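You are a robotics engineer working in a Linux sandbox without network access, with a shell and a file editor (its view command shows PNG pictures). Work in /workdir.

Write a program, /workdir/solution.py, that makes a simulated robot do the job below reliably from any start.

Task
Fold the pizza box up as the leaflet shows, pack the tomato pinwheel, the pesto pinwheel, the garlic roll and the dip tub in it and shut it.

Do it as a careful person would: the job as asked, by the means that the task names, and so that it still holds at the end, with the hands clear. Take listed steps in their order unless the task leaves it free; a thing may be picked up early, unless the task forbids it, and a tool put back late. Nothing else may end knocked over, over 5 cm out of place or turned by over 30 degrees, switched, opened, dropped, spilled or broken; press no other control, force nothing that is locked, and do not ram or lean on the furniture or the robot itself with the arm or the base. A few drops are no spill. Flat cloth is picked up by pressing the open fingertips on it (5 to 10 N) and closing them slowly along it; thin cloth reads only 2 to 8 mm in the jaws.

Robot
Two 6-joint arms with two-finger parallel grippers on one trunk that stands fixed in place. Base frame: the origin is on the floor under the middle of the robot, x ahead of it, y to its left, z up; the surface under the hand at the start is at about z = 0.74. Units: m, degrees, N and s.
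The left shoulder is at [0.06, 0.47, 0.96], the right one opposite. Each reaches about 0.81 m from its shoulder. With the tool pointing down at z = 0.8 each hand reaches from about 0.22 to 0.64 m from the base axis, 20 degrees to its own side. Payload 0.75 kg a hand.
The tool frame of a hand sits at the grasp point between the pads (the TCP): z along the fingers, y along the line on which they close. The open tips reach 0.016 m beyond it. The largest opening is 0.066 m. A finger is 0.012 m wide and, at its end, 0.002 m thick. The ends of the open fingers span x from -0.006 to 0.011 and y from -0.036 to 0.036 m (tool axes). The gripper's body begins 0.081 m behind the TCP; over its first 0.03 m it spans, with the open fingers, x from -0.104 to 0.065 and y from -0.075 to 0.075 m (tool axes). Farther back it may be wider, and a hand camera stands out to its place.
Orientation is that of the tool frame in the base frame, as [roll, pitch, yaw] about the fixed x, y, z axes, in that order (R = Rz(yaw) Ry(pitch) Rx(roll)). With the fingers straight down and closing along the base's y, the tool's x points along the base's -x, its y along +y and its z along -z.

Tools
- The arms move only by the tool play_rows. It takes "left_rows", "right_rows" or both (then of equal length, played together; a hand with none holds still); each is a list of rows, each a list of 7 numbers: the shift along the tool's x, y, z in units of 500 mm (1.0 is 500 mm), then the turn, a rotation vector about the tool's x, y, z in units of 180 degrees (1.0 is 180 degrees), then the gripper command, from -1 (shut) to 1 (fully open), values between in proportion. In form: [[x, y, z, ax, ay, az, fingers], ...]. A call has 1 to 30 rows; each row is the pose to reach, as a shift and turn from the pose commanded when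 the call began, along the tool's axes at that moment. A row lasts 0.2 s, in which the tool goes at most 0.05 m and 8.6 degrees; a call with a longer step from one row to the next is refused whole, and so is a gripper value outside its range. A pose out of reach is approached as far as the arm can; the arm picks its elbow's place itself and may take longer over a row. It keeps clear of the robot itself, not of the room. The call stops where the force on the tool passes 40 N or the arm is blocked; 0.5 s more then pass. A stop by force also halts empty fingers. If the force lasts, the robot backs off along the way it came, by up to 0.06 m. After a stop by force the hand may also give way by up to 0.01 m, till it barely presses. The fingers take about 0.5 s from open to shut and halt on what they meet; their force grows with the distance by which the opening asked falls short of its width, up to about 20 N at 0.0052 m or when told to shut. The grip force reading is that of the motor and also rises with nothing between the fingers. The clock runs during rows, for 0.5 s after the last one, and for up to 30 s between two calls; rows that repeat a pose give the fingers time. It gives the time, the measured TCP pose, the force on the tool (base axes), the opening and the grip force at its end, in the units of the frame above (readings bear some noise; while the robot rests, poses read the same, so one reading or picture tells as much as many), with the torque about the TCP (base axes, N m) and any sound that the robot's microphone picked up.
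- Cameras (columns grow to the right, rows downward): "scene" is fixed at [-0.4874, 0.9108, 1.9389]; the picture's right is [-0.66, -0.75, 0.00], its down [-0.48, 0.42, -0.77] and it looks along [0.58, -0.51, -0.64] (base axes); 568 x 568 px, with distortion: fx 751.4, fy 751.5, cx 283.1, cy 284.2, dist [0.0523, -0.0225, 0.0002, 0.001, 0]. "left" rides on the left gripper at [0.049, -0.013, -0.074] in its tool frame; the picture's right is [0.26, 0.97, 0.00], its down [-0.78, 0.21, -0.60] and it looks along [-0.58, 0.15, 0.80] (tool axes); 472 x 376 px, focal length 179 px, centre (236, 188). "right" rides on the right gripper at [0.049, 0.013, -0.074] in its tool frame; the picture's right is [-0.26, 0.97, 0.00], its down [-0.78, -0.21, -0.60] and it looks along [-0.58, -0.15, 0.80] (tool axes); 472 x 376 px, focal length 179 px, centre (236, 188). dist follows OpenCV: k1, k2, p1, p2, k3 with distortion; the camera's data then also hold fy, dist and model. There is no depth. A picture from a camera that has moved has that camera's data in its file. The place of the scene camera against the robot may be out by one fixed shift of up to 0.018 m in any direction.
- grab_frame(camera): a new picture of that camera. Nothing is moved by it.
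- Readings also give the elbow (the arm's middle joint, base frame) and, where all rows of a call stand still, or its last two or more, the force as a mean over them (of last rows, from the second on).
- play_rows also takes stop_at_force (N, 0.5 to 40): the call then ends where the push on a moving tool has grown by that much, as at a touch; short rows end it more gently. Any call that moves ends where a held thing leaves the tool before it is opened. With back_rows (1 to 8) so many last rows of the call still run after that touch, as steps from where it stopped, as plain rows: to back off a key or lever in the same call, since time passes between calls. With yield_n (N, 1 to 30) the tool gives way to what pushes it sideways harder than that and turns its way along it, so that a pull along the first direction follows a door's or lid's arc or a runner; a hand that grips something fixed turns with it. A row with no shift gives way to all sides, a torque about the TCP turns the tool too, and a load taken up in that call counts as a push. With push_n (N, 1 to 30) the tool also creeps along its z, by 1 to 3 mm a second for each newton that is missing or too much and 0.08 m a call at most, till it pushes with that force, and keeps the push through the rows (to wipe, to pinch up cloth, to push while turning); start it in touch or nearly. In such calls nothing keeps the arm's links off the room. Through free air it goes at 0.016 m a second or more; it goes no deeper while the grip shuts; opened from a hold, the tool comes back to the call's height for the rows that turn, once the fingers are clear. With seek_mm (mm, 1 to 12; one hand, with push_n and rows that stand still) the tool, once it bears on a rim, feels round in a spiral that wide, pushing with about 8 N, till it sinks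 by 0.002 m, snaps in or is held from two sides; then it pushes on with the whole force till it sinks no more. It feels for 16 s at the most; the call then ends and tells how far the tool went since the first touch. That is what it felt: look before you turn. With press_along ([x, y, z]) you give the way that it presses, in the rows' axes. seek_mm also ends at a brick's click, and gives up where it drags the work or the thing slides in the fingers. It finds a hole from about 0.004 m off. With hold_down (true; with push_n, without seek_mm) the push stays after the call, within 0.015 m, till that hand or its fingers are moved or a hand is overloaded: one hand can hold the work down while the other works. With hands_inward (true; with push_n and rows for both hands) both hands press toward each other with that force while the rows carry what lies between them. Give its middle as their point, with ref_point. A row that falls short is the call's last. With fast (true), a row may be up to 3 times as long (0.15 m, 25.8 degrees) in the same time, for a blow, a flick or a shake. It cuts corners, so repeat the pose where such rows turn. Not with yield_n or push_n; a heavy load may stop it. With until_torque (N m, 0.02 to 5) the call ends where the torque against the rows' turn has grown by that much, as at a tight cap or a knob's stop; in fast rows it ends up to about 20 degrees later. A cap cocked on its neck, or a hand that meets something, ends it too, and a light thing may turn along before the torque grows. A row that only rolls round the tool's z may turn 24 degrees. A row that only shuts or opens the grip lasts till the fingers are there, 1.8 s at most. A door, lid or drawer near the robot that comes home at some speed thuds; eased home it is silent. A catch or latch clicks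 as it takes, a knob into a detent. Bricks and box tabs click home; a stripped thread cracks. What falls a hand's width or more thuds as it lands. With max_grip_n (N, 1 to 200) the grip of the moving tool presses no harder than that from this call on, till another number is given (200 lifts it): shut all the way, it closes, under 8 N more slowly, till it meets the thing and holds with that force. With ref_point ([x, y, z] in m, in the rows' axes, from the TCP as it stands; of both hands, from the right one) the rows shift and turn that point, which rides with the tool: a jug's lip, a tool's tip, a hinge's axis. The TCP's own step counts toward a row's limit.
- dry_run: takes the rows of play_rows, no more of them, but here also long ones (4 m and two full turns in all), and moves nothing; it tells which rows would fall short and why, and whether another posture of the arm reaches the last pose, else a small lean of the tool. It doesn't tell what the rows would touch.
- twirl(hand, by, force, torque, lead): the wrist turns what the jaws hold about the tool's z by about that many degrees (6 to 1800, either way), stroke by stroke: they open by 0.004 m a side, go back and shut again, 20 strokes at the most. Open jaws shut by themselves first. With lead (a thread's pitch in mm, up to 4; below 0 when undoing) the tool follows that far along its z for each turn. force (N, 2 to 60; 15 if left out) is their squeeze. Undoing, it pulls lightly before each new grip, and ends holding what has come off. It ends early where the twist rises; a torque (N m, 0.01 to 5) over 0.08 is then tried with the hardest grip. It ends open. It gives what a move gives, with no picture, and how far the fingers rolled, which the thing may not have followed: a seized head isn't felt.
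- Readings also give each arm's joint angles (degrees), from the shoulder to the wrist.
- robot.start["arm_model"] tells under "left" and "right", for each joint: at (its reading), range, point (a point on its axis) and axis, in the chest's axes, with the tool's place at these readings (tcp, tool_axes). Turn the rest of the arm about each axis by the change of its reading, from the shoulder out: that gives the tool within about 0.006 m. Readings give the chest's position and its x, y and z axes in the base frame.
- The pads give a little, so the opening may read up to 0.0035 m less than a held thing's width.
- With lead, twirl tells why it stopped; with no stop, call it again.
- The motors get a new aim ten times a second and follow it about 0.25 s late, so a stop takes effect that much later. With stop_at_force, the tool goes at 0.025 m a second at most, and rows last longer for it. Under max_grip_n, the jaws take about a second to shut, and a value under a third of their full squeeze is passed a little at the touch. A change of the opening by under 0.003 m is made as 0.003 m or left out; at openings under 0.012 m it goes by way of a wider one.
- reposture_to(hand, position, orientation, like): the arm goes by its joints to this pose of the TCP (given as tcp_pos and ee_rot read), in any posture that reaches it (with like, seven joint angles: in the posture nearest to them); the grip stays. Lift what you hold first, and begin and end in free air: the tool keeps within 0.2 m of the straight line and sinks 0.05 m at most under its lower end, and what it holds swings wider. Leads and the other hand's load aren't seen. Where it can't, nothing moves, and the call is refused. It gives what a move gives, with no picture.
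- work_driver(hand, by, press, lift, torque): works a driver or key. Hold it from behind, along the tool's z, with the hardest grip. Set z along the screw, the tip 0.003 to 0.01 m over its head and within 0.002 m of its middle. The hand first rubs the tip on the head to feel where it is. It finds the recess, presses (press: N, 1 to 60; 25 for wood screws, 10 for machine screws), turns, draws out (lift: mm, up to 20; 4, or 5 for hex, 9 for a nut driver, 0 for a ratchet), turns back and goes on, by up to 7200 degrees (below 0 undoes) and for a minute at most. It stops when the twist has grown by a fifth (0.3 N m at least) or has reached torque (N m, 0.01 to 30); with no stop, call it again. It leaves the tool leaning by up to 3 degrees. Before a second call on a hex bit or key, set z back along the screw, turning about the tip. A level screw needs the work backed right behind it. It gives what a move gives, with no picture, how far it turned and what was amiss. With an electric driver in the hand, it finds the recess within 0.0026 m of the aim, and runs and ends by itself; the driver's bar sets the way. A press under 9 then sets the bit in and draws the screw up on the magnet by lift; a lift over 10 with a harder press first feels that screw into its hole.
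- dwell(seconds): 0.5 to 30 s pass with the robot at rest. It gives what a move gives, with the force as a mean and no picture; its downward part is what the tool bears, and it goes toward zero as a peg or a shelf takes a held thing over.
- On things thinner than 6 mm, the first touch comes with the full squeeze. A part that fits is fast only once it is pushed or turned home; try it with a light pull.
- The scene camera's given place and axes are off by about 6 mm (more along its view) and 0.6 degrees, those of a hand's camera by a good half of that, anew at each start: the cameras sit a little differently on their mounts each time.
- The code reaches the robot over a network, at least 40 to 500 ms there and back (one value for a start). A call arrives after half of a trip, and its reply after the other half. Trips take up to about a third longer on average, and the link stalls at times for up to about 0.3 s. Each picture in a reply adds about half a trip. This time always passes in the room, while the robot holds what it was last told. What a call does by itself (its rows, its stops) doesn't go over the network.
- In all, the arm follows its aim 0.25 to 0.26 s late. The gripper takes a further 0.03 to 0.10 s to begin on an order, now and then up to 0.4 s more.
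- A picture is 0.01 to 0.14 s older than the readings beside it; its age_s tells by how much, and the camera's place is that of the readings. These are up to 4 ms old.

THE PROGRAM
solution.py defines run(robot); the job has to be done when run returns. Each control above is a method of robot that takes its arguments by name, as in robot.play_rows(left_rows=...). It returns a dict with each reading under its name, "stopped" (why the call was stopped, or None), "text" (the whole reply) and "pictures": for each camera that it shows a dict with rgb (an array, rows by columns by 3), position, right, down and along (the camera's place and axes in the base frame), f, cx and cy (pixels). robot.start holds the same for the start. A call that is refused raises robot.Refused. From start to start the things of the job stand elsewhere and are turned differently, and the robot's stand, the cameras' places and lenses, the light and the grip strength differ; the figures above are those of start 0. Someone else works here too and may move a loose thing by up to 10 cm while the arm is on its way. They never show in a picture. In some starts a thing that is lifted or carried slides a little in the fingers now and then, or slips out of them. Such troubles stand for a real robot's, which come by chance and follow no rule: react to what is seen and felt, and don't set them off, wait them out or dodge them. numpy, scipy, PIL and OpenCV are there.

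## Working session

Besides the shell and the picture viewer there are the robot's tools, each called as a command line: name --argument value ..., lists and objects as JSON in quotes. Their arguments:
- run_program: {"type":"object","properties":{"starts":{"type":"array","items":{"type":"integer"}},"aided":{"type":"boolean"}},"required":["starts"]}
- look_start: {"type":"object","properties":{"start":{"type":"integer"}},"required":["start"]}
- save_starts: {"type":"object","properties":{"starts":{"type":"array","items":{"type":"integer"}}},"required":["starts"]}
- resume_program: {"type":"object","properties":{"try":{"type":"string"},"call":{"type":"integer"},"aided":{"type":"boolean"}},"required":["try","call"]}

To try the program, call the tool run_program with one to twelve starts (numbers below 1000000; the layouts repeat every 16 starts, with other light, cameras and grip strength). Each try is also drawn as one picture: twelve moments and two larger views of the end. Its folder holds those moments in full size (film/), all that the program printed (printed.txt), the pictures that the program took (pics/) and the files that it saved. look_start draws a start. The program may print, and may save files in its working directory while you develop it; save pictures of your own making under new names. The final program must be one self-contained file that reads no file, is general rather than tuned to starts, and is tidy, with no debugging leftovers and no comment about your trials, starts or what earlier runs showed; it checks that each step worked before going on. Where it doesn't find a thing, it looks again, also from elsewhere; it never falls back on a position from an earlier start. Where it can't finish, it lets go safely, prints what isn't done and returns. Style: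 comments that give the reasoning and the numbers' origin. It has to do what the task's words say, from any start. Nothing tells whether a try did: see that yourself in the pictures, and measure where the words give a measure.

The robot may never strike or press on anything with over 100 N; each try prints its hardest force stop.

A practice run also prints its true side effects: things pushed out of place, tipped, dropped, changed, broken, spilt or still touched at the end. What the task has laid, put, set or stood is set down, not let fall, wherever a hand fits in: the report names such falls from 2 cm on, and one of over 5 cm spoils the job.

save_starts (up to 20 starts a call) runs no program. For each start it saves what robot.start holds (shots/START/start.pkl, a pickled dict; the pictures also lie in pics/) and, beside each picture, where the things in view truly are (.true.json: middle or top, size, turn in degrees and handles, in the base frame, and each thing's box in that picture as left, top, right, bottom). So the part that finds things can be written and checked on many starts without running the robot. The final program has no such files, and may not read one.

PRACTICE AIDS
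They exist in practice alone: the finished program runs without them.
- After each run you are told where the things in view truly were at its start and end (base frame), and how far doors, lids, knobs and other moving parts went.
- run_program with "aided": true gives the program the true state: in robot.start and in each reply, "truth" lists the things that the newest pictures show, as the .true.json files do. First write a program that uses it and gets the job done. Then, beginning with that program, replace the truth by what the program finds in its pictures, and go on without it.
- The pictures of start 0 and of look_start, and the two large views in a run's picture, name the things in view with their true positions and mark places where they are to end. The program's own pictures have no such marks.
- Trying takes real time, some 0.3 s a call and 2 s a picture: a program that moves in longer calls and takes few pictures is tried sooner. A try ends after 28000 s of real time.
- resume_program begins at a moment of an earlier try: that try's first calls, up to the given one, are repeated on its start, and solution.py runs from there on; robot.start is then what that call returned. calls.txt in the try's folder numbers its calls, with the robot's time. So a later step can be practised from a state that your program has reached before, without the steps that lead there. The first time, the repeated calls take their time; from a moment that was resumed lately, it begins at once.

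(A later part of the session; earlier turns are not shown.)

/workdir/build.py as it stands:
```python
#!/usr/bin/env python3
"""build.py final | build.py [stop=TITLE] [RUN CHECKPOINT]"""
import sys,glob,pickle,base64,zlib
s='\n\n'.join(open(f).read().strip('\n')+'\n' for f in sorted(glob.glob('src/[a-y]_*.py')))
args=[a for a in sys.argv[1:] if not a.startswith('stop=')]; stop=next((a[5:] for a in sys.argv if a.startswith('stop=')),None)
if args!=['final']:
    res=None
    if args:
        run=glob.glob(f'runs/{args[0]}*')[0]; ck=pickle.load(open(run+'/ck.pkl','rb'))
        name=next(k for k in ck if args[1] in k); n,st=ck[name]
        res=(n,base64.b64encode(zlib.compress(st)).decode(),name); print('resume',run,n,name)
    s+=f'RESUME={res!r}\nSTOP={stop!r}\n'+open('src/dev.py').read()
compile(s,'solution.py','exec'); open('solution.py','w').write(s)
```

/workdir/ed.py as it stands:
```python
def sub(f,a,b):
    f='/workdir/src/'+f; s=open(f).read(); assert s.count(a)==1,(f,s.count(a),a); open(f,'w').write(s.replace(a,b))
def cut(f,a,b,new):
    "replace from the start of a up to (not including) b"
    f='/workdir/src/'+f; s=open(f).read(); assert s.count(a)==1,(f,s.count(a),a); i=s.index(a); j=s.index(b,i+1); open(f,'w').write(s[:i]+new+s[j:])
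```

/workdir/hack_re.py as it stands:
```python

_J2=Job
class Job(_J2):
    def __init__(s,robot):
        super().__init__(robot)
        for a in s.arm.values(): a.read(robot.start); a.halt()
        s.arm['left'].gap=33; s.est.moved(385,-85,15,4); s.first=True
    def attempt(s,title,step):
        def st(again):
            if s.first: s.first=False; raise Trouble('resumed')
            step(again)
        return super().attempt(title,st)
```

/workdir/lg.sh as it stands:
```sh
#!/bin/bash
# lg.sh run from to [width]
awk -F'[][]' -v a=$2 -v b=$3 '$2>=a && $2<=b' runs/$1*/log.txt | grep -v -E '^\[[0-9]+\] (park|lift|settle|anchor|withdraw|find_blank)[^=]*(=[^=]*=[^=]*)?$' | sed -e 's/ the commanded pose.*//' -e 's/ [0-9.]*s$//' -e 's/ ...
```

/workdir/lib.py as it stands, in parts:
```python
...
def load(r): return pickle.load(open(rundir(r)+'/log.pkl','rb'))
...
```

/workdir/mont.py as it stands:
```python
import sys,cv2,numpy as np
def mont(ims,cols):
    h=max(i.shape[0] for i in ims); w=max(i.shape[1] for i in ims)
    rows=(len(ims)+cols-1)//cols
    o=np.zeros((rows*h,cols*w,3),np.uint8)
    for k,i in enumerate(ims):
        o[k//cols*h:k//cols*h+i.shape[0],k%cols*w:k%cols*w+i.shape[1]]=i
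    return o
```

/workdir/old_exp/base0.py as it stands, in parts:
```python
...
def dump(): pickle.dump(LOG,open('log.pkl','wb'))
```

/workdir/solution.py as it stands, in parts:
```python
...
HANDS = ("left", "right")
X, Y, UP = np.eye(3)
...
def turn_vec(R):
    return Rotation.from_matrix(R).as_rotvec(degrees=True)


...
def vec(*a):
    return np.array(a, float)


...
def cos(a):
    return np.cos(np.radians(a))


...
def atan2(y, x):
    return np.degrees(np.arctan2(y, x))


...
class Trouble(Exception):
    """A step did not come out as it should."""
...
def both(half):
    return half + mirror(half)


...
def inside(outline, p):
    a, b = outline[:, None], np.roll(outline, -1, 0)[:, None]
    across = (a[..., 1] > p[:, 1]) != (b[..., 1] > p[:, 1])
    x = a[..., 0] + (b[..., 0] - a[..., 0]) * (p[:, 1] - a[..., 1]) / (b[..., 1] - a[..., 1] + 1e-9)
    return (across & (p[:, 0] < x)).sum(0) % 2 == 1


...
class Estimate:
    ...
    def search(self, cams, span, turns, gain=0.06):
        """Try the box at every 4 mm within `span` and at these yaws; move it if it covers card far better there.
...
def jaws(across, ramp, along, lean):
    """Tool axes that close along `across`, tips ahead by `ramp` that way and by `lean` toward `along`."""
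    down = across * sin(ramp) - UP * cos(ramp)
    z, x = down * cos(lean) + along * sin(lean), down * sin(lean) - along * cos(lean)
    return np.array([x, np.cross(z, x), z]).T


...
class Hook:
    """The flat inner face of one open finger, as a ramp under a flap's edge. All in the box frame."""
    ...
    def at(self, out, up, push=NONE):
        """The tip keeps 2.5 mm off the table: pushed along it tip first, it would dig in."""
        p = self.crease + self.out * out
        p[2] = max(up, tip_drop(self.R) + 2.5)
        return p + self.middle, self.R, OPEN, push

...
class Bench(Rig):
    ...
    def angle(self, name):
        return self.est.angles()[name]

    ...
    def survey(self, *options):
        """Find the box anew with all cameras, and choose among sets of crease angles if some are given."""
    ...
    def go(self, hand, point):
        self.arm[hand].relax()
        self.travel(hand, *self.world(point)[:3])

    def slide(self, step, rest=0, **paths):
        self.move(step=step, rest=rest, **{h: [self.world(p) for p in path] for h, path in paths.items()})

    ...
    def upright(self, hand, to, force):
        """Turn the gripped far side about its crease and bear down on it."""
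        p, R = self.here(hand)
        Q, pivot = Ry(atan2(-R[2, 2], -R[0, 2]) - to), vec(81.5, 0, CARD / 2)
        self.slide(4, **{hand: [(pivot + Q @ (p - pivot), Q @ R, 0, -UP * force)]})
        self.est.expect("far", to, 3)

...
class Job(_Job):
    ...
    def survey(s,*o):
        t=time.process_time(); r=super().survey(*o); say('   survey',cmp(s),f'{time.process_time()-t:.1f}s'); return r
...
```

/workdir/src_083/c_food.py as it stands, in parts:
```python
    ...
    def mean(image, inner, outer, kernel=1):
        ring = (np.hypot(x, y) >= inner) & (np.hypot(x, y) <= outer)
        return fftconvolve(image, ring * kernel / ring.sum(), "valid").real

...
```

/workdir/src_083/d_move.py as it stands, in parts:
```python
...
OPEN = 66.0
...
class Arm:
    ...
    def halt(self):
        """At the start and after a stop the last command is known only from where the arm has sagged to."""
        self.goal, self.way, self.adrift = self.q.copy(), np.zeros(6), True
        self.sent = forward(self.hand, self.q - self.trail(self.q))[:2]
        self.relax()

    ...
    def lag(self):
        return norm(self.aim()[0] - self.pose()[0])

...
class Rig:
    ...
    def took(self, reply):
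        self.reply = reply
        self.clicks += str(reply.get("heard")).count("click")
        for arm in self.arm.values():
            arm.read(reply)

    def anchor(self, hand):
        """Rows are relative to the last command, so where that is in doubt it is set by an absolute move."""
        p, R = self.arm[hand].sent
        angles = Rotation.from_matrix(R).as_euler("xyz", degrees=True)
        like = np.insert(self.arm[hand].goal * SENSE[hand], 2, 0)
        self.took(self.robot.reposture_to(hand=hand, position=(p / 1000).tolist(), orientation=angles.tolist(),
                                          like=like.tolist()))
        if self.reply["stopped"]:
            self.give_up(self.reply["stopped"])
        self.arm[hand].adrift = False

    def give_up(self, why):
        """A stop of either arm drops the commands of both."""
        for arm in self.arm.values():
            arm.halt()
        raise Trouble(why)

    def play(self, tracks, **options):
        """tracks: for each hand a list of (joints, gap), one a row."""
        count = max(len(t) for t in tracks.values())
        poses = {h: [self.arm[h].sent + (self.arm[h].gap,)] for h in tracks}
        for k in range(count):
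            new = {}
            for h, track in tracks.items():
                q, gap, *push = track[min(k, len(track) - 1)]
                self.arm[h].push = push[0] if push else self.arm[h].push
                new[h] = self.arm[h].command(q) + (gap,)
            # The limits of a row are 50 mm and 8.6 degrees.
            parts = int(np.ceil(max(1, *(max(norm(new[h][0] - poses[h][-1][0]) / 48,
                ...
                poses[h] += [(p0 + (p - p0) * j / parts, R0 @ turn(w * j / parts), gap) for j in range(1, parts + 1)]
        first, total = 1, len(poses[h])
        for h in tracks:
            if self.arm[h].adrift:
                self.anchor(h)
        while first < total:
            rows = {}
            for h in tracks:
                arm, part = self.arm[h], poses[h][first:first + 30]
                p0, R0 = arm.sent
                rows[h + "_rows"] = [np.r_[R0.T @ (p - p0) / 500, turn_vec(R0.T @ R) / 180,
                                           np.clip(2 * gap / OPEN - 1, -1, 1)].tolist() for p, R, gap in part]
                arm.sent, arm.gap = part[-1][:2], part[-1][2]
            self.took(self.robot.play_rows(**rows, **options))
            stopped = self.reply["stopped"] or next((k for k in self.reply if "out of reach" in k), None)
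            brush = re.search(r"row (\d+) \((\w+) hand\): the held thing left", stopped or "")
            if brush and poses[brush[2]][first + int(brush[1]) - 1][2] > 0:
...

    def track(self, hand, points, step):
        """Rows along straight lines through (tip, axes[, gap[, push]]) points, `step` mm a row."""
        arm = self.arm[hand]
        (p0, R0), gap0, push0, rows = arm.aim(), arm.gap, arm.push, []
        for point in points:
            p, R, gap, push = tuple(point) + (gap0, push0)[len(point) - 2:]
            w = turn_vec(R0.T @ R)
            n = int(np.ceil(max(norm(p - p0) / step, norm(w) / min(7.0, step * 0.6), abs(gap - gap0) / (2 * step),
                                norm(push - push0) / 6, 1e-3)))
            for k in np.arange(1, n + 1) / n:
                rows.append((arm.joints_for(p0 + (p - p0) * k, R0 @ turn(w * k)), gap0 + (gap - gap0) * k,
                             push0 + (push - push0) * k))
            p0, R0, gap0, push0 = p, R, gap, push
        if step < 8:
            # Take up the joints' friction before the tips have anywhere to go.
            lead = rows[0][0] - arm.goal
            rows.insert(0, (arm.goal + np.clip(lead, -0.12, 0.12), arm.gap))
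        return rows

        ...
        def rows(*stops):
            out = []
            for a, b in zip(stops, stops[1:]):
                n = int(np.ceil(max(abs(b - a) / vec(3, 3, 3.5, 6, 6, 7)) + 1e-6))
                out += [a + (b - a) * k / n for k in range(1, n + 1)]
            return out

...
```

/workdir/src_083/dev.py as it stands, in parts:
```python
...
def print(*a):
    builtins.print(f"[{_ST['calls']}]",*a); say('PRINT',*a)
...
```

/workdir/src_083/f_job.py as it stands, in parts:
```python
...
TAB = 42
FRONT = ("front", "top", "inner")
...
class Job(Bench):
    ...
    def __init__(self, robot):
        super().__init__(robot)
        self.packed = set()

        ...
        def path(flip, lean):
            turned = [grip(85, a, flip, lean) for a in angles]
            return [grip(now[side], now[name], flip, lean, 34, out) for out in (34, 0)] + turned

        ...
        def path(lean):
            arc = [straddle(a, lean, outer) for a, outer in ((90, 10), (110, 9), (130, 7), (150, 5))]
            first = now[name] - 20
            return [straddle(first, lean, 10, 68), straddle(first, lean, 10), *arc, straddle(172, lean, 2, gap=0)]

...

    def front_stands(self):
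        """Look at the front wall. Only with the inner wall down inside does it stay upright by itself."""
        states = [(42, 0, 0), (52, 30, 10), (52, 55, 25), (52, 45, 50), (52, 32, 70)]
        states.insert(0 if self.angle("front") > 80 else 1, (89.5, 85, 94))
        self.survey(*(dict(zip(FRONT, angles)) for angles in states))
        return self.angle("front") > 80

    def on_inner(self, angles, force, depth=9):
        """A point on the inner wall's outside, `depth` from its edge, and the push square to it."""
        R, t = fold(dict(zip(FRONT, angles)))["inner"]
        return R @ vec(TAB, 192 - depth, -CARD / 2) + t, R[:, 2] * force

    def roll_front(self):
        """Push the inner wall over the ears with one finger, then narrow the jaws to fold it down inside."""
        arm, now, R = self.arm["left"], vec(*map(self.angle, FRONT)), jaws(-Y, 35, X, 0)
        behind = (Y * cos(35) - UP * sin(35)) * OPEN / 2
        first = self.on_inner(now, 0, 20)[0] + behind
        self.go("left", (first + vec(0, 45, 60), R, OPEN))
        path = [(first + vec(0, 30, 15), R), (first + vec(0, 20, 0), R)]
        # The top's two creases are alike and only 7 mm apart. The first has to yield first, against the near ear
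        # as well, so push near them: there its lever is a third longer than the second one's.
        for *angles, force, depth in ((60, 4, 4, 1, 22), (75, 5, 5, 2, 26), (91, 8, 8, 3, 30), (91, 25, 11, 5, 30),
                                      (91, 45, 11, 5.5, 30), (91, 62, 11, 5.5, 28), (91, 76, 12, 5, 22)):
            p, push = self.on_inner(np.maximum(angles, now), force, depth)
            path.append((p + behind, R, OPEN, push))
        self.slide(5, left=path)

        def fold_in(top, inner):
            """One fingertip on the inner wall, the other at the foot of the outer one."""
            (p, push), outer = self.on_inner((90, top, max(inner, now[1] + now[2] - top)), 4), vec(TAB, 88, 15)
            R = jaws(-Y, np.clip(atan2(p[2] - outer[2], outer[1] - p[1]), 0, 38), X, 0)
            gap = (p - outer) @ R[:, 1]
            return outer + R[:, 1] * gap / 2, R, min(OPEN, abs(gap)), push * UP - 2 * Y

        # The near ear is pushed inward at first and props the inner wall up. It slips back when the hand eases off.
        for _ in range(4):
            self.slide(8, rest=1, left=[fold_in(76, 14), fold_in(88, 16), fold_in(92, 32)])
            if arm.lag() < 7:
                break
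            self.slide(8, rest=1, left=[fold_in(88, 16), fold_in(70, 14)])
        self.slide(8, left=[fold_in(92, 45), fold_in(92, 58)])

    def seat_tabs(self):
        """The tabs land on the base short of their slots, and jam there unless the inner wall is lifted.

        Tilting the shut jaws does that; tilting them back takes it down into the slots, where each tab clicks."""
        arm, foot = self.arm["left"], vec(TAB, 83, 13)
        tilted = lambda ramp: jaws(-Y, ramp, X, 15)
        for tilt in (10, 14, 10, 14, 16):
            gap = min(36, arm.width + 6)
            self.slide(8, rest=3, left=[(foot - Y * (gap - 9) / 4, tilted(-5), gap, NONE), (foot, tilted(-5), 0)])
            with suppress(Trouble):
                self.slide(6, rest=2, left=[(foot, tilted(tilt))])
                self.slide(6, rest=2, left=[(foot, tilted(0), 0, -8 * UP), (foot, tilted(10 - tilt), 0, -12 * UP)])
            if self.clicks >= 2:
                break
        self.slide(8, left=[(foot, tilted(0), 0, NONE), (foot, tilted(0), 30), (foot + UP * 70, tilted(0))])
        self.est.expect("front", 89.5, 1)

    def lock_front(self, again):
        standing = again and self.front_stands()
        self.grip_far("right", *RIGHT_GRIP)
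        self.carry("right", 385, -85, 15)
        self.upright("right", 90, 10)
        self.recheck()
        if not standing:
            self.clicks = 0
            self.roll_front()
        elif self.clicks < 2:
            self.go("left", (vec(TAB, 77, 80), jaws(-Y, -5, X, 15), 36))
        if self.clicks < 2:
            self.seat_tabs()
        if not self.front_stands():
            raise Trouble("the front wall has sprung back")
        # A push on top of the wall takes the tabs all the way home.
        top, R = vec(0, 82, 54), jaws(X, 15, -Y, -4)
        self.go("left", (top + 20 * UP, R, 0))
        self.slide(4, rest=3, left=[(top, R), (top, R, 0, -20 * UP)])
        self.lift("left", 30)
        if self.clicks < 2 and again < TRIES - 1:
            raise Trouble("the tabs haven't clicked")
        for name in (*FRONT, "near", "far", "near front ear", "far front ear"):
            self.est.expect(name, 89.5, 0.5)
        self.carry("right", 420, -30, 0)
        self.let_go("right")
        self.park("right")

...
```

```bash
cd /workdir && cat > /tmp/e.py <<'E'
import sys; sys.path.insert(0,'/workdir')
from ed import *
cut('d_move.py','''        if self.reply["stopped"]:
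            self.give_up''','    def play(self','''        self.arm[hand].adrift = False
        self.check()

    def check(self):
        """A stop of either arm drops the commands of both."""
        why = self.reply["stopped"] or next((k for k in self.reply if "out of reach" in k), None)
        lost = re.search(r"\\((\\w+) hand\\): the held thing left", why or "")
        if lost and self.arm[lost[1]].gap > 0:
            # Card between open fingers passes for a held thing. Nothing is lost, so take up the commands again.
            for hand in HANDS:
                self.anchor(hand)
        elif why:
            for arm in self.arm.values():
                arm.halt()
            raise Trouble(why)

''')
cut('d_move.py','''                arm, part = self.arm[h], poses[h][first:first + 30]''','    def track(self','''                p0, R0 = self.arm[h].sent
                rows[h + "_rows"] = [np.r_[R0.T @ (p - p0) / 500, turn_vec(R0.T @ R) / 180,
                                           np.clip(2 * gap / OPEN - 1, -1, 1)].tolist()
                                     for p, R, gap in poses[h][first:first + 30]]
            self.took(self.robot.play_rows(**rows, **options))
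            last = re.search(r"in row (\\d+)", self.reply["stopped"] or "")
            first = min(total, first + (int(last[1]) if last else 30))
            for h in tracks:
                *self.arm[h].sent, self.arm[h].gap = poses[h][first - 1]
            self.check()

''')
sub('d_move.py','[self.arm[h].sent + (self.arm[h].gap,)]','[(*self.arm[h].sent, self.arm[h].gap)]')

cut('f_job.py','    def front_stands(self):','    def on_inner(','''    def front_stands(self):
        """Look at the front wall. Only with the inner wall down inside does it stay upright by itself."""
        states = [(52, 55, 25), (52, 38, 5), (52, 45, 50), (52, 32, 70)]
        states.insert(0 if self.angle("front") > 80 else 1, (89.5, 85, 94))
        self.survey(*(dict(zip(FRONT, angles)) for angles in states))
        return self.angle("front") > 80

''')
cut('f_job.py','    def roll_front(self):','        behind = (Y * cos(35)','''    def crease_top(self):
        """With one finger on the inner wall, push the front wall upright and the inner wall over the ears."""
        now, R = vec(*map(self.angle, FRONT)), jaws(-Y, 35, X, 0)
''')
cut('f_job.py','''        self.slide(5, left=path)

        def fold_in''','    def seat_tabs(self):','''        self.slide(5, left=path)
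        self.top_creased = True

    def prop_front(self):
        """Once creased, the inner wall would only give way; so push the outer one, the other finger high above."""
        hook = Hook("left", (TAB, 86.5), Y, 55, 62, X, 0)
        self.go("left", hook.at(85, 30))
        self.slide(6, left=hook.path(40, 91, 3))

    def roll_front(self):
        """Narrow the jaws to fold the inner wall down inside."""
        def fold_in(top, inner):
            """One fingertip on the inner wall; the other, lower down, keeps the outer one upright."""
            p, push = self.on_inner((90, top, inner), 4)
            outer = vec(TAB, 88, max(15, p[2] - 22))
            R = jaws(-Y, max(0, atan2(p[2] - outer[2], outer[1] - p[1])), X, 0)
            gap = (p - outer) @ R[:, 1]
            return outer + R[:, 1] * gap / 2, R, abs(gap), push * UP - 2 * Y

        # The near ear is pushed inward at first and props the inner wall up. It slips back when the hand eases off.
        for _ in range(4):
            self.slide(8, rest=1, left=[fold_in(76, 14), fold_in(88, 16), fold_in(92, 32)])
            if self.arm["left"].lag() < 7:
                break
            self.slide(8, rest=1, left=[fold_in(88, 16), fold_in(70, 14)])
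        self.slide(8, left=[fold_in(92, 45), fold_in(92, 58)])

''')
sub('f_job.py','standing = again and self.front_stands()','standing = self.top_creased and self.front_stands()')
sub('f_job.py','''            self.clicks = 0
            self.roll_front()''','''            self.clicks = 0
            self.prop_front() if self.top_creased else self.crease_top()
            self.roll_front()''')
sub('f_job.py','self.packed = set()','self.top_creased, self.packed = False, set()')
E
python3 /tmp/e.py
cat > hack_abort.py <<'E'

_J2=Job
class Job(_J2):
    ab=list(ABORT)
    def roll_front(s):
        if s.ab and s.ab[0]=='a': s.ab.pop(0); raise Trouble('abort a')
        super().roll_front()
        if s.ab and s.ab[0]=='c': s.ab.pop(0); raise Trouble('abort c')
E
cat > ha.sh <<'E'
#!/bin/bash
# ha.sh RUN ABORTS
python3 build.py "stop=locking" $1 "raising the front"; echo "ABORT='$2'" >> solution.py; cat hack_abort.py >> solution.py
E
chmod +x ha.sh; ./ha.sh 084 c
```

```text
resume runs/084_start1210 192 raising the front wall
```

resume_program --try "084_start1210" --call 192 --aided true

```text
start 1210: the program ran to its end; ended at 523 s after 50 calls; force stops 0; side effects: none; picture: runs/086_start1210/film.png
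truly, at the start (base frame, m): pizza box middle [0.412, -0.052, 0.741], turned -162.0 degrees; tomato pinwheel middle [0.396, 0.335, 0.764], turned -83.0 degrees; pizza box inside top [0.412, -0.053, 0.743], turned -162.0 degrees; pesto pinwheel middle [0.476, 0.371, 0.764], turned 47.0 degrees; garlic roll middle [0.507, 0.289, 0.767], turned -113.0 degrees; dip tub middle [0.585, 0.325, 0.767], turned -113.0 degrees; pizza box front wall middle [0.378, 0.055, 0.741], turned to -0.0 degrees (shut 90.0, open 0.0); pizza box right side middle [0.31, -0.084, 0.741], turned to 0.0 degrees (shut 90.0, open 0.0); pizza box right front ear middle [0.276, 0.023, 0.741], turned to -0.0 degrees (shut 90.0, open 0.0); pizza box wall top middle [0.369, 0.082, 0.741], turned to -0.0 degrees (shut 90.0, open 0.0); serving board middle [0.49, 0.33, 0.746], turned -113.0 degrees; pizza box inner wall middle [0.361, 0.108, 0.741], turned to 0.0 degrees (shut 90.0, open 0.0); pizza box left side middle [0.513, -0.019, 0.741], turned to 0.0 degrees (shut 90.0, open 0.0); pizza box left front ear middle [0.479, 0.088, 0.741], turned to -0.0 degrees (shut 90.0, open 0.0); pizza box back wall middle [0.446, -0.158, 0.741], turned to -0.0 degrees (shut 90.0, open 0.0); pizza box right back ear middle [0.344, -0.19, 0.741], turned to 0.0 degrees (shut 90.0, open 0.0)
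truly, at the end (base frame, m): pizza box middle [0.424, -0.026, 0.741], turned -179.0 degrees; tomato pinwheel middle [0.396, 0.335, 0.764], turned -83.0 degrees; pizza box inside top [0.424, -0.028, 0.743], turned -179.0 degrees; pesto pinwheel middle [0.476, 0.371, 0.764], turned 47.0 degrees; garlic roll middle [0.507, 0.289, 0.767], turned -113.0 degrees; dip tub middle [0.585, 0.325, 0.767], turned -113.0 degrees; pizza box right side middle [0.343, -0.027, 0.767], turned to 89.5 degrees (shut 90.0, open 0.0); pizza box wall top middle [0.423, 0.058, 0.791], turned to 92.7 degrees (shut 90.0, open 0.0); pizza box inner wall middle [0.424, 0.054, 0.767], turned to 86.4 degrees (shut 90.0, open 0.0); pizza box front wall middle [0.423, 0.061, 0.767], turned to 89.4 degrees (shut 90.0, open 0.0); pizza box right back ear middle [0.372, -0.109, 0.767], turned to 92.5 degrees (shut 90.0, open 0.0); pizza box left side middle [0.506, -0.025, 0.767], turned to 90.0 degrees (shut 90.0, open 0.0); pizza box left back ear middle [0.479, -0.107, 0.766], turned to 93.0 degrees (shut 90.0, open 0.0); pizza box back wall middle [0.426, -0.138, 0.742], turned to 0.0 degrees (shut 90.0, open 0.0); pizza box right lid wing middle [0.331, -0.249, 0.742], turned to 0.7 degrees (shut 90.0, open 0.0); pizza box lid middle [0.427, -0.244, 0.741], turned to -0.0 degrees (shut 90.0, open 0.0)
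truly, parts that move: pizza box front wall turns from 90 (shut) to 0 (open) degrees: -0 at the start, -0.9 to 91.3 on the way, 89.4 at the end; pizza box right side turns from 90 (shut) to 0 (open) degrees: 0 at the start, -4.6 to 141.6 on the way, 89.5 at the end; pizza box right front ear turns from 90 (shut) to 0 (open) degrees: -0 at the start, -14.2 to 155.8 on the way, 89.6 at the end; pizza box wall top turns from 90 (shut) to 0 (open) degrees: -0 at the start, -0 to 97.6 on the way, 92.7 at the end; pizza box inner wall turns from 90 (shut) to 0 (open) degrees: 0 at the start, 0 to 112.2 on the way, 86.4 at the end; pizza box left side turns from 90 (shut) to 0 (open) degrees: 0 at the start, 0 to 140.9 on the way, 90 at the end; pizza box left front ear turns from 90 (shut) to 0 (open) degrees: -0 at the start, -12.8 to 146.4 on the way, 89.6 at the end; pizza box back wall turns from 90 (shut) to 0 (open) degrees: -0 at the start, -1 to 3.8 on the way, 0 at the end
[206] locking the front wall: abort c
```

```bash
cd /workdir && ./lg.sh 086 0 290 150 | grep -v -E 'survey|pinch|carry|upright' | sed -e 's/<lock_front//' -e 's/pizza=[^ ]* //' | head -50
```

```text
[198] crease_top l5 w=65.9 F=9  
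[199] crease_top l30 w=65.9 F=10 ffe=89 inner=3 front=77 top=3 nfe=85 
[200] crease_top l14 w=65.9 F=18 ffe=110 inner=11 front=91 top=74 near=85 nfe=115 
[201] roll_front<roll_front l8 w=46.1 F=3 ffe=90 inner=27 top=94 near=90 nfe=93 !! stopped in row 8 (left hand): the held thing left the tool;
[204] roll_front<roll_front l4 w=30.1 F=2 inner=48 top=98 !! stopped in row 4 (left hand): the held thing left the tool;
[205] anchor<check nfe=90 
[206] PRINT locking the front wall: abort c
[207] withdraw l12 w=50.2 F=4 ffe=87 inner=24 front=51 top=56 near=76 nfe=82 
[208] withdraw r13 w=21.8 F=5 far=78 ffe=79 
[224] prop_front l22 w=65.9 F=6  
[225] prop_front l17 w=65.9 F=12 ffe=90 front=90 top=48 nfe=106 
[226] roll_front<roll_front l13 w=45.8 F=12 inner=36 top=90 near=89 nfe=91 
[227] roll_front<roll_front l4 w=30.1 F=4 inner=53 top=97 !! stopped in row 4 (left hand): the held thing left the tool;
[230] seat_tabs l10 w=9.0 F=11 inner=111 top=69 
[231] seat_tabs l8 w=10.9 F=16 top=66 
[232] seat_tabs l7 w=8.3 F=19 inner=100 top=80 !! None ['heard: click, click'] click, click
[233] seat_tabs l13 w=30.1 F=5  
[237] lock_front l13 w=0.0 F=16  
[238] lock_front l13 w=0.0 F=28 inner=87 top=92 
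[241] let_go r10 w=25.9 F=4  
[242] == done locking the front wall t 522.9 front=89 top=93 inner=86 far=90 ffe=90 fbe=93 near=90 nfe=90 nbe=92
```

```bash
cd /workdir && cat > lf.sh <<'E'
#!/bin/bash
./lg.sh $1 0 900 150 | grep -E 'crease_top|prop_front|roll_front|seat_tabs|PRINT|done|withdraw l|front=[0-9]*/' | sed -e 's/<lock_front//; s/<roll_front//; s/pizza=[^ ]* //; s/!! stopped.*/!!/; s/!! None.*\] //; s/survey est.*\]//' | cut -c1-100 | head -${2:-50}
E
chmod +x lf.sh; ./ha.sh 078_start1105 acc
```

```text
resume runs/078_start1105 192 raising the front wall
```

resume_program --try "078_start1105" --call 192 --aided true

```text
start 1105: the program ran to its end; ended at 660 s after 88 calls; force stops 0; side effects: none; picture: runs/087_start1105/film.png
truly, at the start (base frame, m): pizza box middle [0.445, -0.038, 0.741], turned 170.0 degrees; tomato pinwheel middle [0.37, 0.253, 0.764], turned -40.0 degrees; pizza box inside top [0.445, -0.04, 0.743], turned 170.0 degrees; pesto pinwheel middle [0.404, 0.334, 0.764], turned 90.0 degrees; garlic roll middle [0.483, 0.295, 0.767], turned -70.0 degrees; dip tub middle [0.515, 0.375, 0.767], turned -70.0 degrees; pizza box right side middle [0.341, -0.019, 0.741], turned to 0.0 degrees (shut 90.0, open 0.0); pizza box right front ear middle [0.361, 0.092, 0.741], turned to -0.0 degrees (shut 90.0, open 0.0); pizza box right back ear middle [0.321, -0.128, 0.741], turned to 0.0 degrees (shut 90.0, open 0.0); pizza box front wall middle [0.466, 0.072, 0.741], turned to -0.0 degrees (shut 90.0, open 0.0); pizza box wall top middle [0.471, 0.1, 0.741], turned to -0.0 degrees (shut 90.0, open 0.0); pizza box back wall middle [0.425, -0.148, 0.741], turned to -0.0 degrees (shut 90.0, open 0.0);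 pizza box inner wall middle [0.476, 0.127, 0.741], turned to 0.0 degrees (shut 90.0, open 0.0); pizza box right lid wing middle [0.31, -0.239, 0.741], turned to 0.0 degrees (shut 90.0, open 0.0); serving board middle [0.442, 0.314, 0.746], turned -70.0 degrees; pizza box left side middle [0.55, -0.058, 0.741], turned to 0.0 degrees (shut 90.0, open 0.0)
truly, at the end (base frame, m): pizza box middle [0.424, -0.03, 0.742], turned 179.0 degrees; tomato pinwheel middle [0.37, 0.253, 0.764], turned -40.0 degrees; pizza box inside top [0.424, -0.032, 0.743], turned 179.0 degrees; pesto pinwheel middle [0.404, 0.334, 0.764], turned 90.0 degrees; garlic roll middle [0.483, 0.295, 0.767], turned -70.0 degrees; dip tub middle [0.515, 0.375, 0.767], turned -70.0 degrees; pizza box right side middle [0.342, -0.029, 0.767], turned to 89.3 degrees (shut 90.0, open 0.0); pizza box wall top middle [0.425, 0.053, 0.791], turned to 91.1 degrees (shut 90.0, open 0.0); pizza box inner wall middle [0.425, 0.049, 0.767], turned to 88.1 degrees (shut 90.0, open 0.0); pizza box right back ear middle [0.369, -0.111, 0.767], turned to 93.7 degrees (shut 90.0, open 0.0); pizza box front wall middle [0.425, 0.056, 0.767], turned to 89.4 degrees (shut 90.0, open 0.0); pizza box left side middle [0.505, -0.031, 0.767], turned to 90.7 degrees (shut 90.0, open 0.0); pizza box left back ear middle [0.476, -0.115, 0.766], turned to 87.9 degrees (shut 90.0, open 0.0); pizza box back wall middle [0.423, -0.142, 0.742], turned to -0.0 degrees (shut 90.0, open 0.0); pizza box right lid wing middle [0.325, -0.251, 0.742], turned to 0.6 degrees (shut 90.0, open 0.0); pizza box lid middle [0.422, -0.249, 0.741], turned to 0.0 degrees (shut 90.0, open 0.0)
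truly, parts that move: pizza box right side turns from 90 (shut) to 0 (open) degrees: 0 at the start, -5.1 to 142.2 on the way, 89.3 at the end; pizza box right front ear turns from 90 (shut) to 0 (open) degrees: -0 at the start, -15.7 to 155.5 on the way, 89.6 at the end; pizza box right back ear turns from 90 (shut) to 0 (open) degrees: 0 at the start, -15.6 to 172 on the way, 93.7 at the end; pizza box front wall turns from 90 (shut) to 0 (open) degrees: -0 at the start, -0 to 90.9 on the way, 89.4 at the end; pizza box wall top turns from 90 (shut) to 0 (open) degrees: -0 at the start, -0 to 96.6 on the way, 91.1 at the end; pizza box back wall turns from 90 (shut) to 0 (open) degrees: -0 at the start, -1.3 to 3.1 on the way, -0 at the end; pizza box inner wall turns from 90 (shut) to 0 (open) degrees: 0 at the start, 0 to 111.4 on the way, 88.1 at the end; pizza box right lid wing turns from 90 (shut) to 0 (open) degrees: 0 at the start, 0 to 0.7 on the way, 0.6 at the end
[200] locking the front wall: abort a
[225] locking the front wall: abort c
[246] locking the front wall: abort c
```

```bash
cd /workdir && ./lf.sh 087; python3 build.py "stop=locking" 084 "raising the front" && cat hack_re.py >> solution.py && sed -i 's/s.first=True/s.first=True; s.top_creased=True/' solution.py
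```

```text
[198] crease_top l5 w=65.7 F=9  
[199] crease_top l30 w=65.7 F=9 ffe=89 inner=3 front=77 top=4 nfe=85 
[200] crease_top l14 w=65.9 F=13 ffe=98 inner=12 front=91 top=77 near=87 nfe=112 
[200] PRINT locking the front wall: abort a
[201] withdraw l12 w=65.7 F=5 ffe=86 inner=1 front=49 top=38 near=76 nfe=83 
[218] prop_front l22 w=65.7 F=6  
[219] prop_front l17 w=65.9 F=10 ffe=90 front=89 nfe=95 
[220] roll_front l13 w=48.1 F=27 inner=16 top=88 near=92 nfe=106 
[221] roll_front l5 w=52.1 F=9 inner=11 front=82 top=85 near=87 nfe=96 
[222] roll_front l6 w=46.6 F=14 ffe=94 inner=26 front=86 top=87 near=92 
[223] roll_front l5 w=52.7 F=9 ffe=89 inner=16 front=80 top=80 near=87 nfe=88 
[224] roll_front l6 w=44.7 F=12 inner=38 front=85 top=84 near=90 
[225] roll_front l4 w=29.6 F=15 inner=50 front=88 top=97 
[225] PRINT locking the front wall: abort c
[226] withdraw l13 w=49.6 F=4 inner=24 front=50 top=53 near=76 nfe=83 
[243] prop_front l22 w=65.5 F=8  
[244] prop_front l17 w=65.7 F=11 ffe=90 front=90 top=46 nfe=105 
[245] roll_front l13 w=46.6 F=11 inner=39 front=87 top=87 near=89 nfe=89 
[246] roll_front l4 w=31.5 F=12 inner=59 
[246] PRINT locking the front wall: abort c
[247] withdraw l13 w=51.7 F=4 far=90 inner=29 front=50 top=53 near=76 nfe=83 
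[264] prop_front l22 w=65.5 F=7  
[265] prop_front l17 w=65.9 F=12 ffe=90 front=90 top=46 nfe=107 
[266] roll_front l13 w=46.2 F=11 inner=46 front=87 top=80 near=88 nfe=89 
[267] roll_front l4 w=31.9 F=5 inner=53 top=96 
[268] seat_tabs l10 w=8.4 F=18 inner=110 front=90 top=70 
[269] seat_tabs l8 w=10.5 F=16  
[270] seat_tabs l7 w=8.4 F=19 inner=100 top=80 click, click
[271] seat_tabs l13 w=30.2 F=5  
[280] == done locking the front wall t 659.7 front=89 top=91 inner=88 far=91 ffe=90 fbe=88 near=89 n
resume runs/084_start1210 192 raising the front wall
```

resume_program --try "083_start1210" --call 250 --aided true

```text
start 1210: the program ran to its end; ended at 624 s after 39 calls; force stops 0; side effects: none; picture: runs/088_start1210/film.png
truly, at the start (base frame, m): pizza box middle [0.412, -0.052, 0.741], turned -162.0 degrees; tomato pinwheel middle [0.396, 0.335, 0.764], turned -83.0 degrees; pizza box inside top [0.412, -0.053, 0.743], turned -162.0 degrees; pesto pinwheel middle [0.476, 0.371, 0.764], turned 47.0 degrees; garlic roll middle [0.507, 0.289, 0.767], turned -113.0 degrees; dip tub middle [0.585, 0.325, 0.767], turned -113.0 degrees; pizza box front wall middle [0.378, 0.055, 0.741], turned to -0.0 degrees (shut 90.0, open 0.0); pizza box right side middle [0.31, -0.084, 0.741], turned to 0.0 degrees (shut 90.0, open 0.0); pizza box right front ear middle [0.276, 0.023, 0.741], turned to -0.0 degrees (shut 90.0, open 0.0); pizza box wall top middle [0.369, 0.082, 0.741], turned to -0.0 degrees (shut 90.0, open 0.0); serving board middle [0.49, 0.33, 0.746], turned -113.0 degrees; pizza box inner wall middle [0.361, 0.108, 0.741], turned to 0.0 degrees (shut 90.0, open 0.0); pizza box left side middle [0.513, -0.019, 0.741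], turned to 0.0 degrees (shut 90.0, open 0.0); pizza box left front ear middle [0.479, 0.088, 0.741], turned to -0.0 degrees (shut 90.0, open 0.0); pizza box back wall middle [0.446, -0.158, 0.741], turned to -0.0 degrees (shut 90.0, open 0.0); pizza box right back ear middle [0.344, -0.19, 0.741], turned to 0.0 degrees (shut 90.0, open 0.0)
truly, at the end (base frame, m): pizza box middle [0.425, -0.029, 0.742], turned -179.0 degrees; tomato pinwheel middle [0.396, 0.335, 0.764], turned -83.0 degrees; pizza box inside top [0.425, -0.031, 0.743], turned -179.0 degrees; pesto pinwheel middle [0.476, 0.371, 0.764], turned 47.0 degrees; garlic roll middle [0.507, 0.289, 0.767], turned -113.0 degrees; dip tub middle [0.585, 0.325, 0.767], turned -113.0 degrees; pizza box right side middle [0.343, -0.031, 0.767], turned to 89.1 degrees (shut 90.0, open 0.0); pizza box wall top middle [0.423, 0.054, 0.792], turned to 89.4 degrees (shut 90.0, open 0.0); pizza box inner wall middle [0.423, 0.051, 0.767], turned to 89.8 degrees (shut 90.0, open 0.0); pizza box front wall middle [0.423, 0.058, 0.767], turned to 89.4 degrees (shut 90.0, open 0.0); pizza box right back ear middle [0.372, -0.115, 0.767], turned to 86.7 degrees (shut 90.0, open 0.0); pizza box left side middle [0.506, -0.028, 0.767], turned to 89.9 degrees (shut 90.0, open 0.0); pizza box left back ear middle [0.48, -0.11, 0.767], turned to 92.6 degrees (shut 90.0, open 0.0); pizza box back wall middle [0.427, -0.141, 0.742], turned to -0.0 degrees (shut 90.0, open 0.0); pizza box right lid wing middle [0.332, -0.252, 0.742], turned to 0.9 degrees (shut 90.0, open 0.0); pizza box lid middle [0.428, -0.247, 0.741], turned to 0.0 degrees (shut 90.0, open 0.0)
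truly, parts that move: pizza box front wall turns from 90 (shut) to 0 (open) degrees: -0 at the start, -0 to 90.5 on the way, 89.4 at the end; pizza box right side turns from 90 (shut) to 0 (open) degrees: 0 at the start, 0 to 92.1 on the way, 89.1 at the end; pizza box right front ear turns from 90 (shut) to 0 (open) degrees: -0 at the start, -0 to 102.6 on the way, 89.6 at the end; pizza box wall top turns from 90 (shut) to 0 (open) degrees: -0 at the start, -0 to 97.2 on the way, 89.4 at the end; pizza box inner wall turns from 90 (shut) to 0 (open) degrees: 0 at the start, 0 to 113.4 on the way, 89.8 at the end; pizza box left side turns from 90 (shut) to 0 (open) degrees: 0 at the start, 0 to 90.4 on the way, 89.9 at the end; pizza box left front ear turns from 90 (shut) to 0 (open) degrees: -0 at the start, -0 to 89.9 on the way, 89.6 at the end; pizza box back wall turns from 90 (shut) to 0 (open) degrees: -0 at the start, -1.5 to 14 on the way, -0 at the end
[192] locking the front wall: resumed
```

```bash
cd /workdir && ./lf.sh 088
```

```text
[192] PRINT locking the front wall: resumed
[194] withdraw l13 w=61.4 F=4 inner=47 top=36 
[212] prop_front l22 w=65.9 F=7  
[213] prop_front l17 w=65.9 F=12 front=90 inner=42 nfe=103 ffe=90 
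[214] roll_front l13 w=46.1 F=8 front=87 inner=69 top=60 nfe=89 near=86 
[215] roll_front l4 w=30.4 F=14 inner=76 top=74 
[216] seat_tabs l10 w=8.6 F=15 front=90 inner=111 top=69 near=88 
[217] seat_tabs l8 w=10.9 F=16 top=65 
[218] seat_tabs l7 w=8.3 F=17 inner=101 top=80 
[219] seat_tabs l6 w=8.6 F=7 click, click
[220] seat_tabs l9 w=12.8 F=20  
[221] seat_tabs l9 w=9.0 F=15  
[222] seat_tabs l13 w=29.8 F=6  
[231] == done locking the front wall t 623.7 front=89 top=89 inner=90 far=90 ffe=90 fbe=93 near=89 n
```

```bash
cd /workdir && python3 build.py "stop=finding" && ls runs/083_start1209/pics | grep scene | grep png | head -8 && python3 - <<'E'
import cv2,glob,numpy as np
from mont import mont
F=sorted(glob.glob('runs/083_start1209/pics/*scene.png'))[:6]
ims=[cv2.imread(f)[130:450,200:520] for f in F]
cv2.imwrite('v/pv.png',mont(ims,3))
E
```

```text
000_scene.png
008_scene.png
060_scene.png
065_scene.png
115_scene.png
120_scene.png
166_scene.png
169_scene.png
```

View /workdir/v/pv.png

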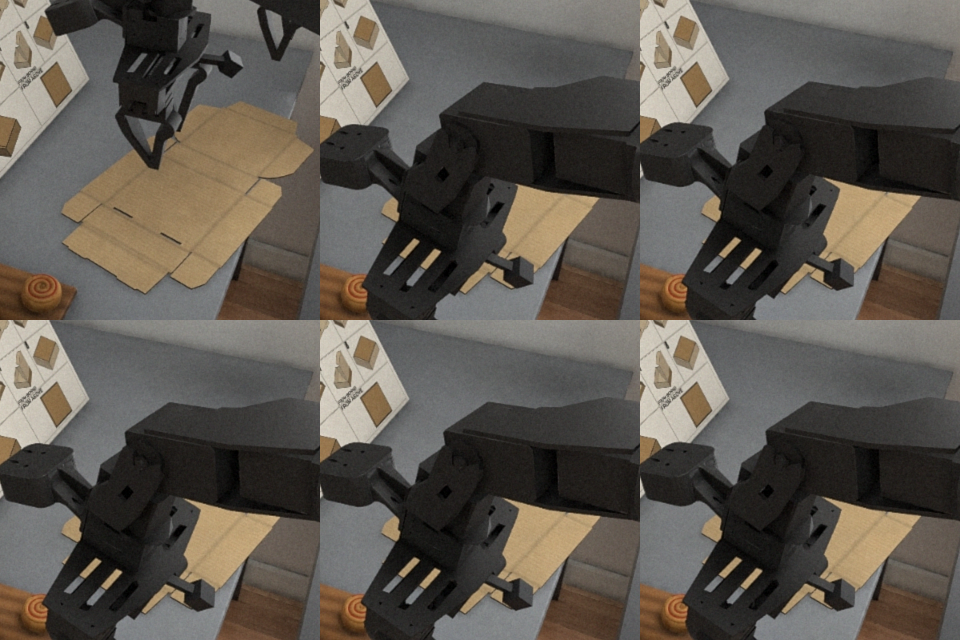

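run_program --starts '[1209]' --aided true

```text
start 1209: the program ran to its end; ended at 106 s after 47 calls; force stops 0; side effects: none; picture: runs/089_start1209/film.png
truly, at the start (base frame, m): pizza box middle [0.394, -0.04, 0.741], turned 166.0 degrees; tomato pinwheel middle [0.487, 0.24, 0.764], turned -57.0 degrees; pizza box inside top [0.393, -0.042, 0.743], turned 166.0 degrees; pesto pinwheel middle [0.543, 0.307, 0.764], turned 73.0 degrees; garlic roll middle [0.607, 0.247, 0.767], turned -87.0 degrees; dip tub middle [0.661, 0.314, 0.767], turned -87.0 degrees; pizza box right side middle [0.29, -0.014, 0.741], turned to -0.0 degrees (shut 90.0, open 0.0); pizza box right back ear middle [0.263, -0.122, 0.741], turned to 0.0 degrees (shut 90.0, open 0.0); pizza box right front ear middle [0.318, 0.095, 0.741], turned to -0.0 degrees (shut 90.0, open 0.0); pizza box inner wall middle [0.435, 0.123, 0.741], turned to -0.0 degrees (shut 90.0, open 0.0); pizza box back wall middle [0.366, -0.148, 0.741], turned to -0.0 degrees (shut 90.0, open 0.0); pizza box wall top middle [0.428, 0.096, 0.741], turned to -0.0 degrees (shut 90.0, open 0.0); pizza box front wall middle [0.421, 0.068, 0.741], turned to -0.0 degrees (shut 90.0, open 0.0); pizza box right lid wing middle [0.246, -0.231, 0.741], turned to 0.0 degrees (shut 90.0, open 0.0); pizza box left side middle [0.497, -0.066, 0.741], turned to -0.0 degrees (shut 90.0, open 0.0); pizza box lid middle [0.34, -0.251, 0.741], turned to -0.0 degrees (shut 90.0, open 0.0)
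truly, at the end (base frame, m): pizza box middle [0.394, -0.04, 0.741], turned 166.0 degrees; tomato pinwheel middle [0.487, 0.24, 0.764], turned -57.0 degrees; pizza box inside top [0.393, -0.042, 0.743], turned 166.0 degrees; pesto pinwheel middle [0.543, 0.307, 0.764], turned 73.0 degrees; garlic roll middle [0.607, 0.247, 0.767], turned -87.0 degrees; dip tub middle [0.661, 0.314, 0.767], turned -87.0 degrees; pizza box lid flap middle [0.315, -0.35, 0.741], turned to 0.0 degrees (shut 90.0, open 0.0); pizza box lid middle [0.34, -0.251, 0.741], turned to -0.0 degrees (shut 90.0, open 0.0); pizza box left lid wing middle [0.433, -0.278, 0.741], turned to 0.0 degrees (shut 90.0, open 0.0); pizza box back wall middle [0.366, -0.148, 0.741], turned to -0.0 degrees (shut 90.0, open 0.0); serving board middle [0.573, 0.277, 0.746], turned -87.0 degrees; pizza box left back ear middle [0.469, -0.174, 0.741], turned to 0.0 degrees (shut 90.0, open 0.0); pizza box right back ear middle [0.263, -0.122, 0.741], turned to 0.0 degrees (shut 90.0, open 0.0); pizza box inner wall middle [0.435, 0.123, 0.741], turned to -0.0 degrees (shut 90.0, open 0.0); pizza box right front ear middle [0.318, 0.095, 0.741], turned to -0.0 degrees (shut 90.0, open 0.0); pizza box wall top middle [0.428, 0.096, 0.741], turned to -0.0 degrees (shut 90.0, open 0.0)
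truly, parts that move: pizza box right side turns from 90 (shut) to 0 (open) degrees: -0 at the start, -0 to -0 on the way, -0 at the end; pizza box right back ear turns from 90 (shut) to 0 (open) degrees: 0 at the start, 0 to 0 on the way, 0 at the end; pizza box right front ear turns from 90 (shut) to 0 (open) degrees: -0 at the start, -0 to -0 on the way, -0 at the end; pizza box inner wall turns from 90 (shut) to 0 (open) degrees: -0 at the start, -0 to -0 on the way, -0 at the end; pizza box back wall turns from 90 (shut) to 0 (open) degrees: -0 at the start, -0 to -0 on the way, -0 at the end; pizza box wall top turns from 90 (shut) to 0 (open) degrees: -0 at the start, -0 to -0 on the way, -0 at the end; pizza box front wall turns from 90 (shut) to 0 (open) degrees: -0 at the start, -0 to -0 on the way, -0 at the end; pizza box right lid wing turns from 90 (shut) to 0 (open) degrees: 0 at the start, 0 to 0 on the way, 0 at the end
```

```bash
cd /workdir && cat > /tmp/b.py <<'E'
from lib import *
rows=[]
for f in glob.glob('shots/*/pics/000_scene.json')+glob.glob('runs/0[6-9]*/pics/000_scene.json'):
    j=json.load(open(f)); j=j.get('camera',j) if 'position' not in j else j
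    s=int(re.search(r'(?:shots/|start)(\d+)',f)[1]); rows.append((s%16,s,tuple(np.round(np.array(j['position'])*1000)),tuple(np.round(j['along'],2)),round(j['f'])))
rows=sorted(set((a,b,c,d,e) for a,b,c,d,e in rows))
seen=set(); P=[]
for r in rows:
    if r[1] in seen: continue
    seen.add(r[1]); P.append(r[2])
    if r[0] in (0,9): print(r[0],r[1],[int(v) for v in r[2]],[float(v) for v in r[3]],r[4])
P=np.array(P); print(len(P),P.min(0),P.max(0),P.mean(0),P.std(0))
pickle.dump(P,open('/tmp/camp.pkl','wb'))
E
python3 - <<'E'
import json,glob
print(json.load(open('/workdir/shots/2000/pics/000_scene.json')) if glob.glob('/workdir/shots/2000/pics/000_scene.json') else glob.glob('/workdir/shots/2000/pics/*'))
E
PYTHONPATH=. python3 /tmp/b.py
```

```text
{'position': [-0.6606, 1.3221, 2.1991], 'right': [-0.7452, -0.6669, 0.0], 'down': [-0.4126, 0.4611, -0.7856], 'along': [0.5239, -0.5854, -0.6188], 'f': 751.4, 'cx': 283.1, 'cy': 284.2, 'fy': 751.5, 'dist': [0.0523, -0.0225, 0.0002, 0.001, 0], 'model': 'radial', 'age_s': 0.118}Traceback (most recent call last):
  File "/tmp/b.py", line 1, in <module>
    from lib import *
  File "/workdir/lib.py", line 3, in <module>
    for _f in sorted(_g.glob('/workdir/src/[a-y]_*.py')): exec(compile(open(_f).read(),_f,'exec'))
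                                                          ~~~~^^^^^^^^^^^^^^^^^^^^^^^^^^^^^^^^^^^^
  File "/workdir/src/a_math.py", line 17, in <module>
    import cv2
ModuleNotFoundError: No module named 'cv2'
```

```bash
cd /workdir && cp /tmp/b.py t26.py && python3 t26.py
```

```text
0 0 [-487, 911, 1939] [0.58, -0.51, -0.64] 751
0 48 [-721, 1134, 2280] [0.56, -0.5, -0.66] 751
0 1008 [240, -449, 1600] [0.2, 0.54, -0.82] 511
0 1104 [311, -543, 1543] [0.13, 0.62, -0.77] 518
0 1200 [220, -446, 1597] [0.22, 0.54, -0.81] 508
0 2000 [-661, 1322, 2199] [0.52, -0.59, -0.62] 751
0 2016 [-7, 339, 1602] [0.51, -0.27, -0.82] 651
9 9 [-124, 934, 2148] [0.36, -0.55, -0.75] 751
9 57 [-333, 695, 1615] [0.62, -0.53, -0.57] 707
9 1001 [229, -2, 1798] [0.22, 0.04, -0.97] 597
9 1209 [214, 708, 1402] [0.34, -0.72, -0.61] 602
9 2009 [133, -517, 1613] [0.33, 0.49, -0.81] 470
86 [-963. -560. 1236.] [ 445. 1750. 2312.] [  -0.   341.8 1717.7] [266.8 692.  259.3]
```

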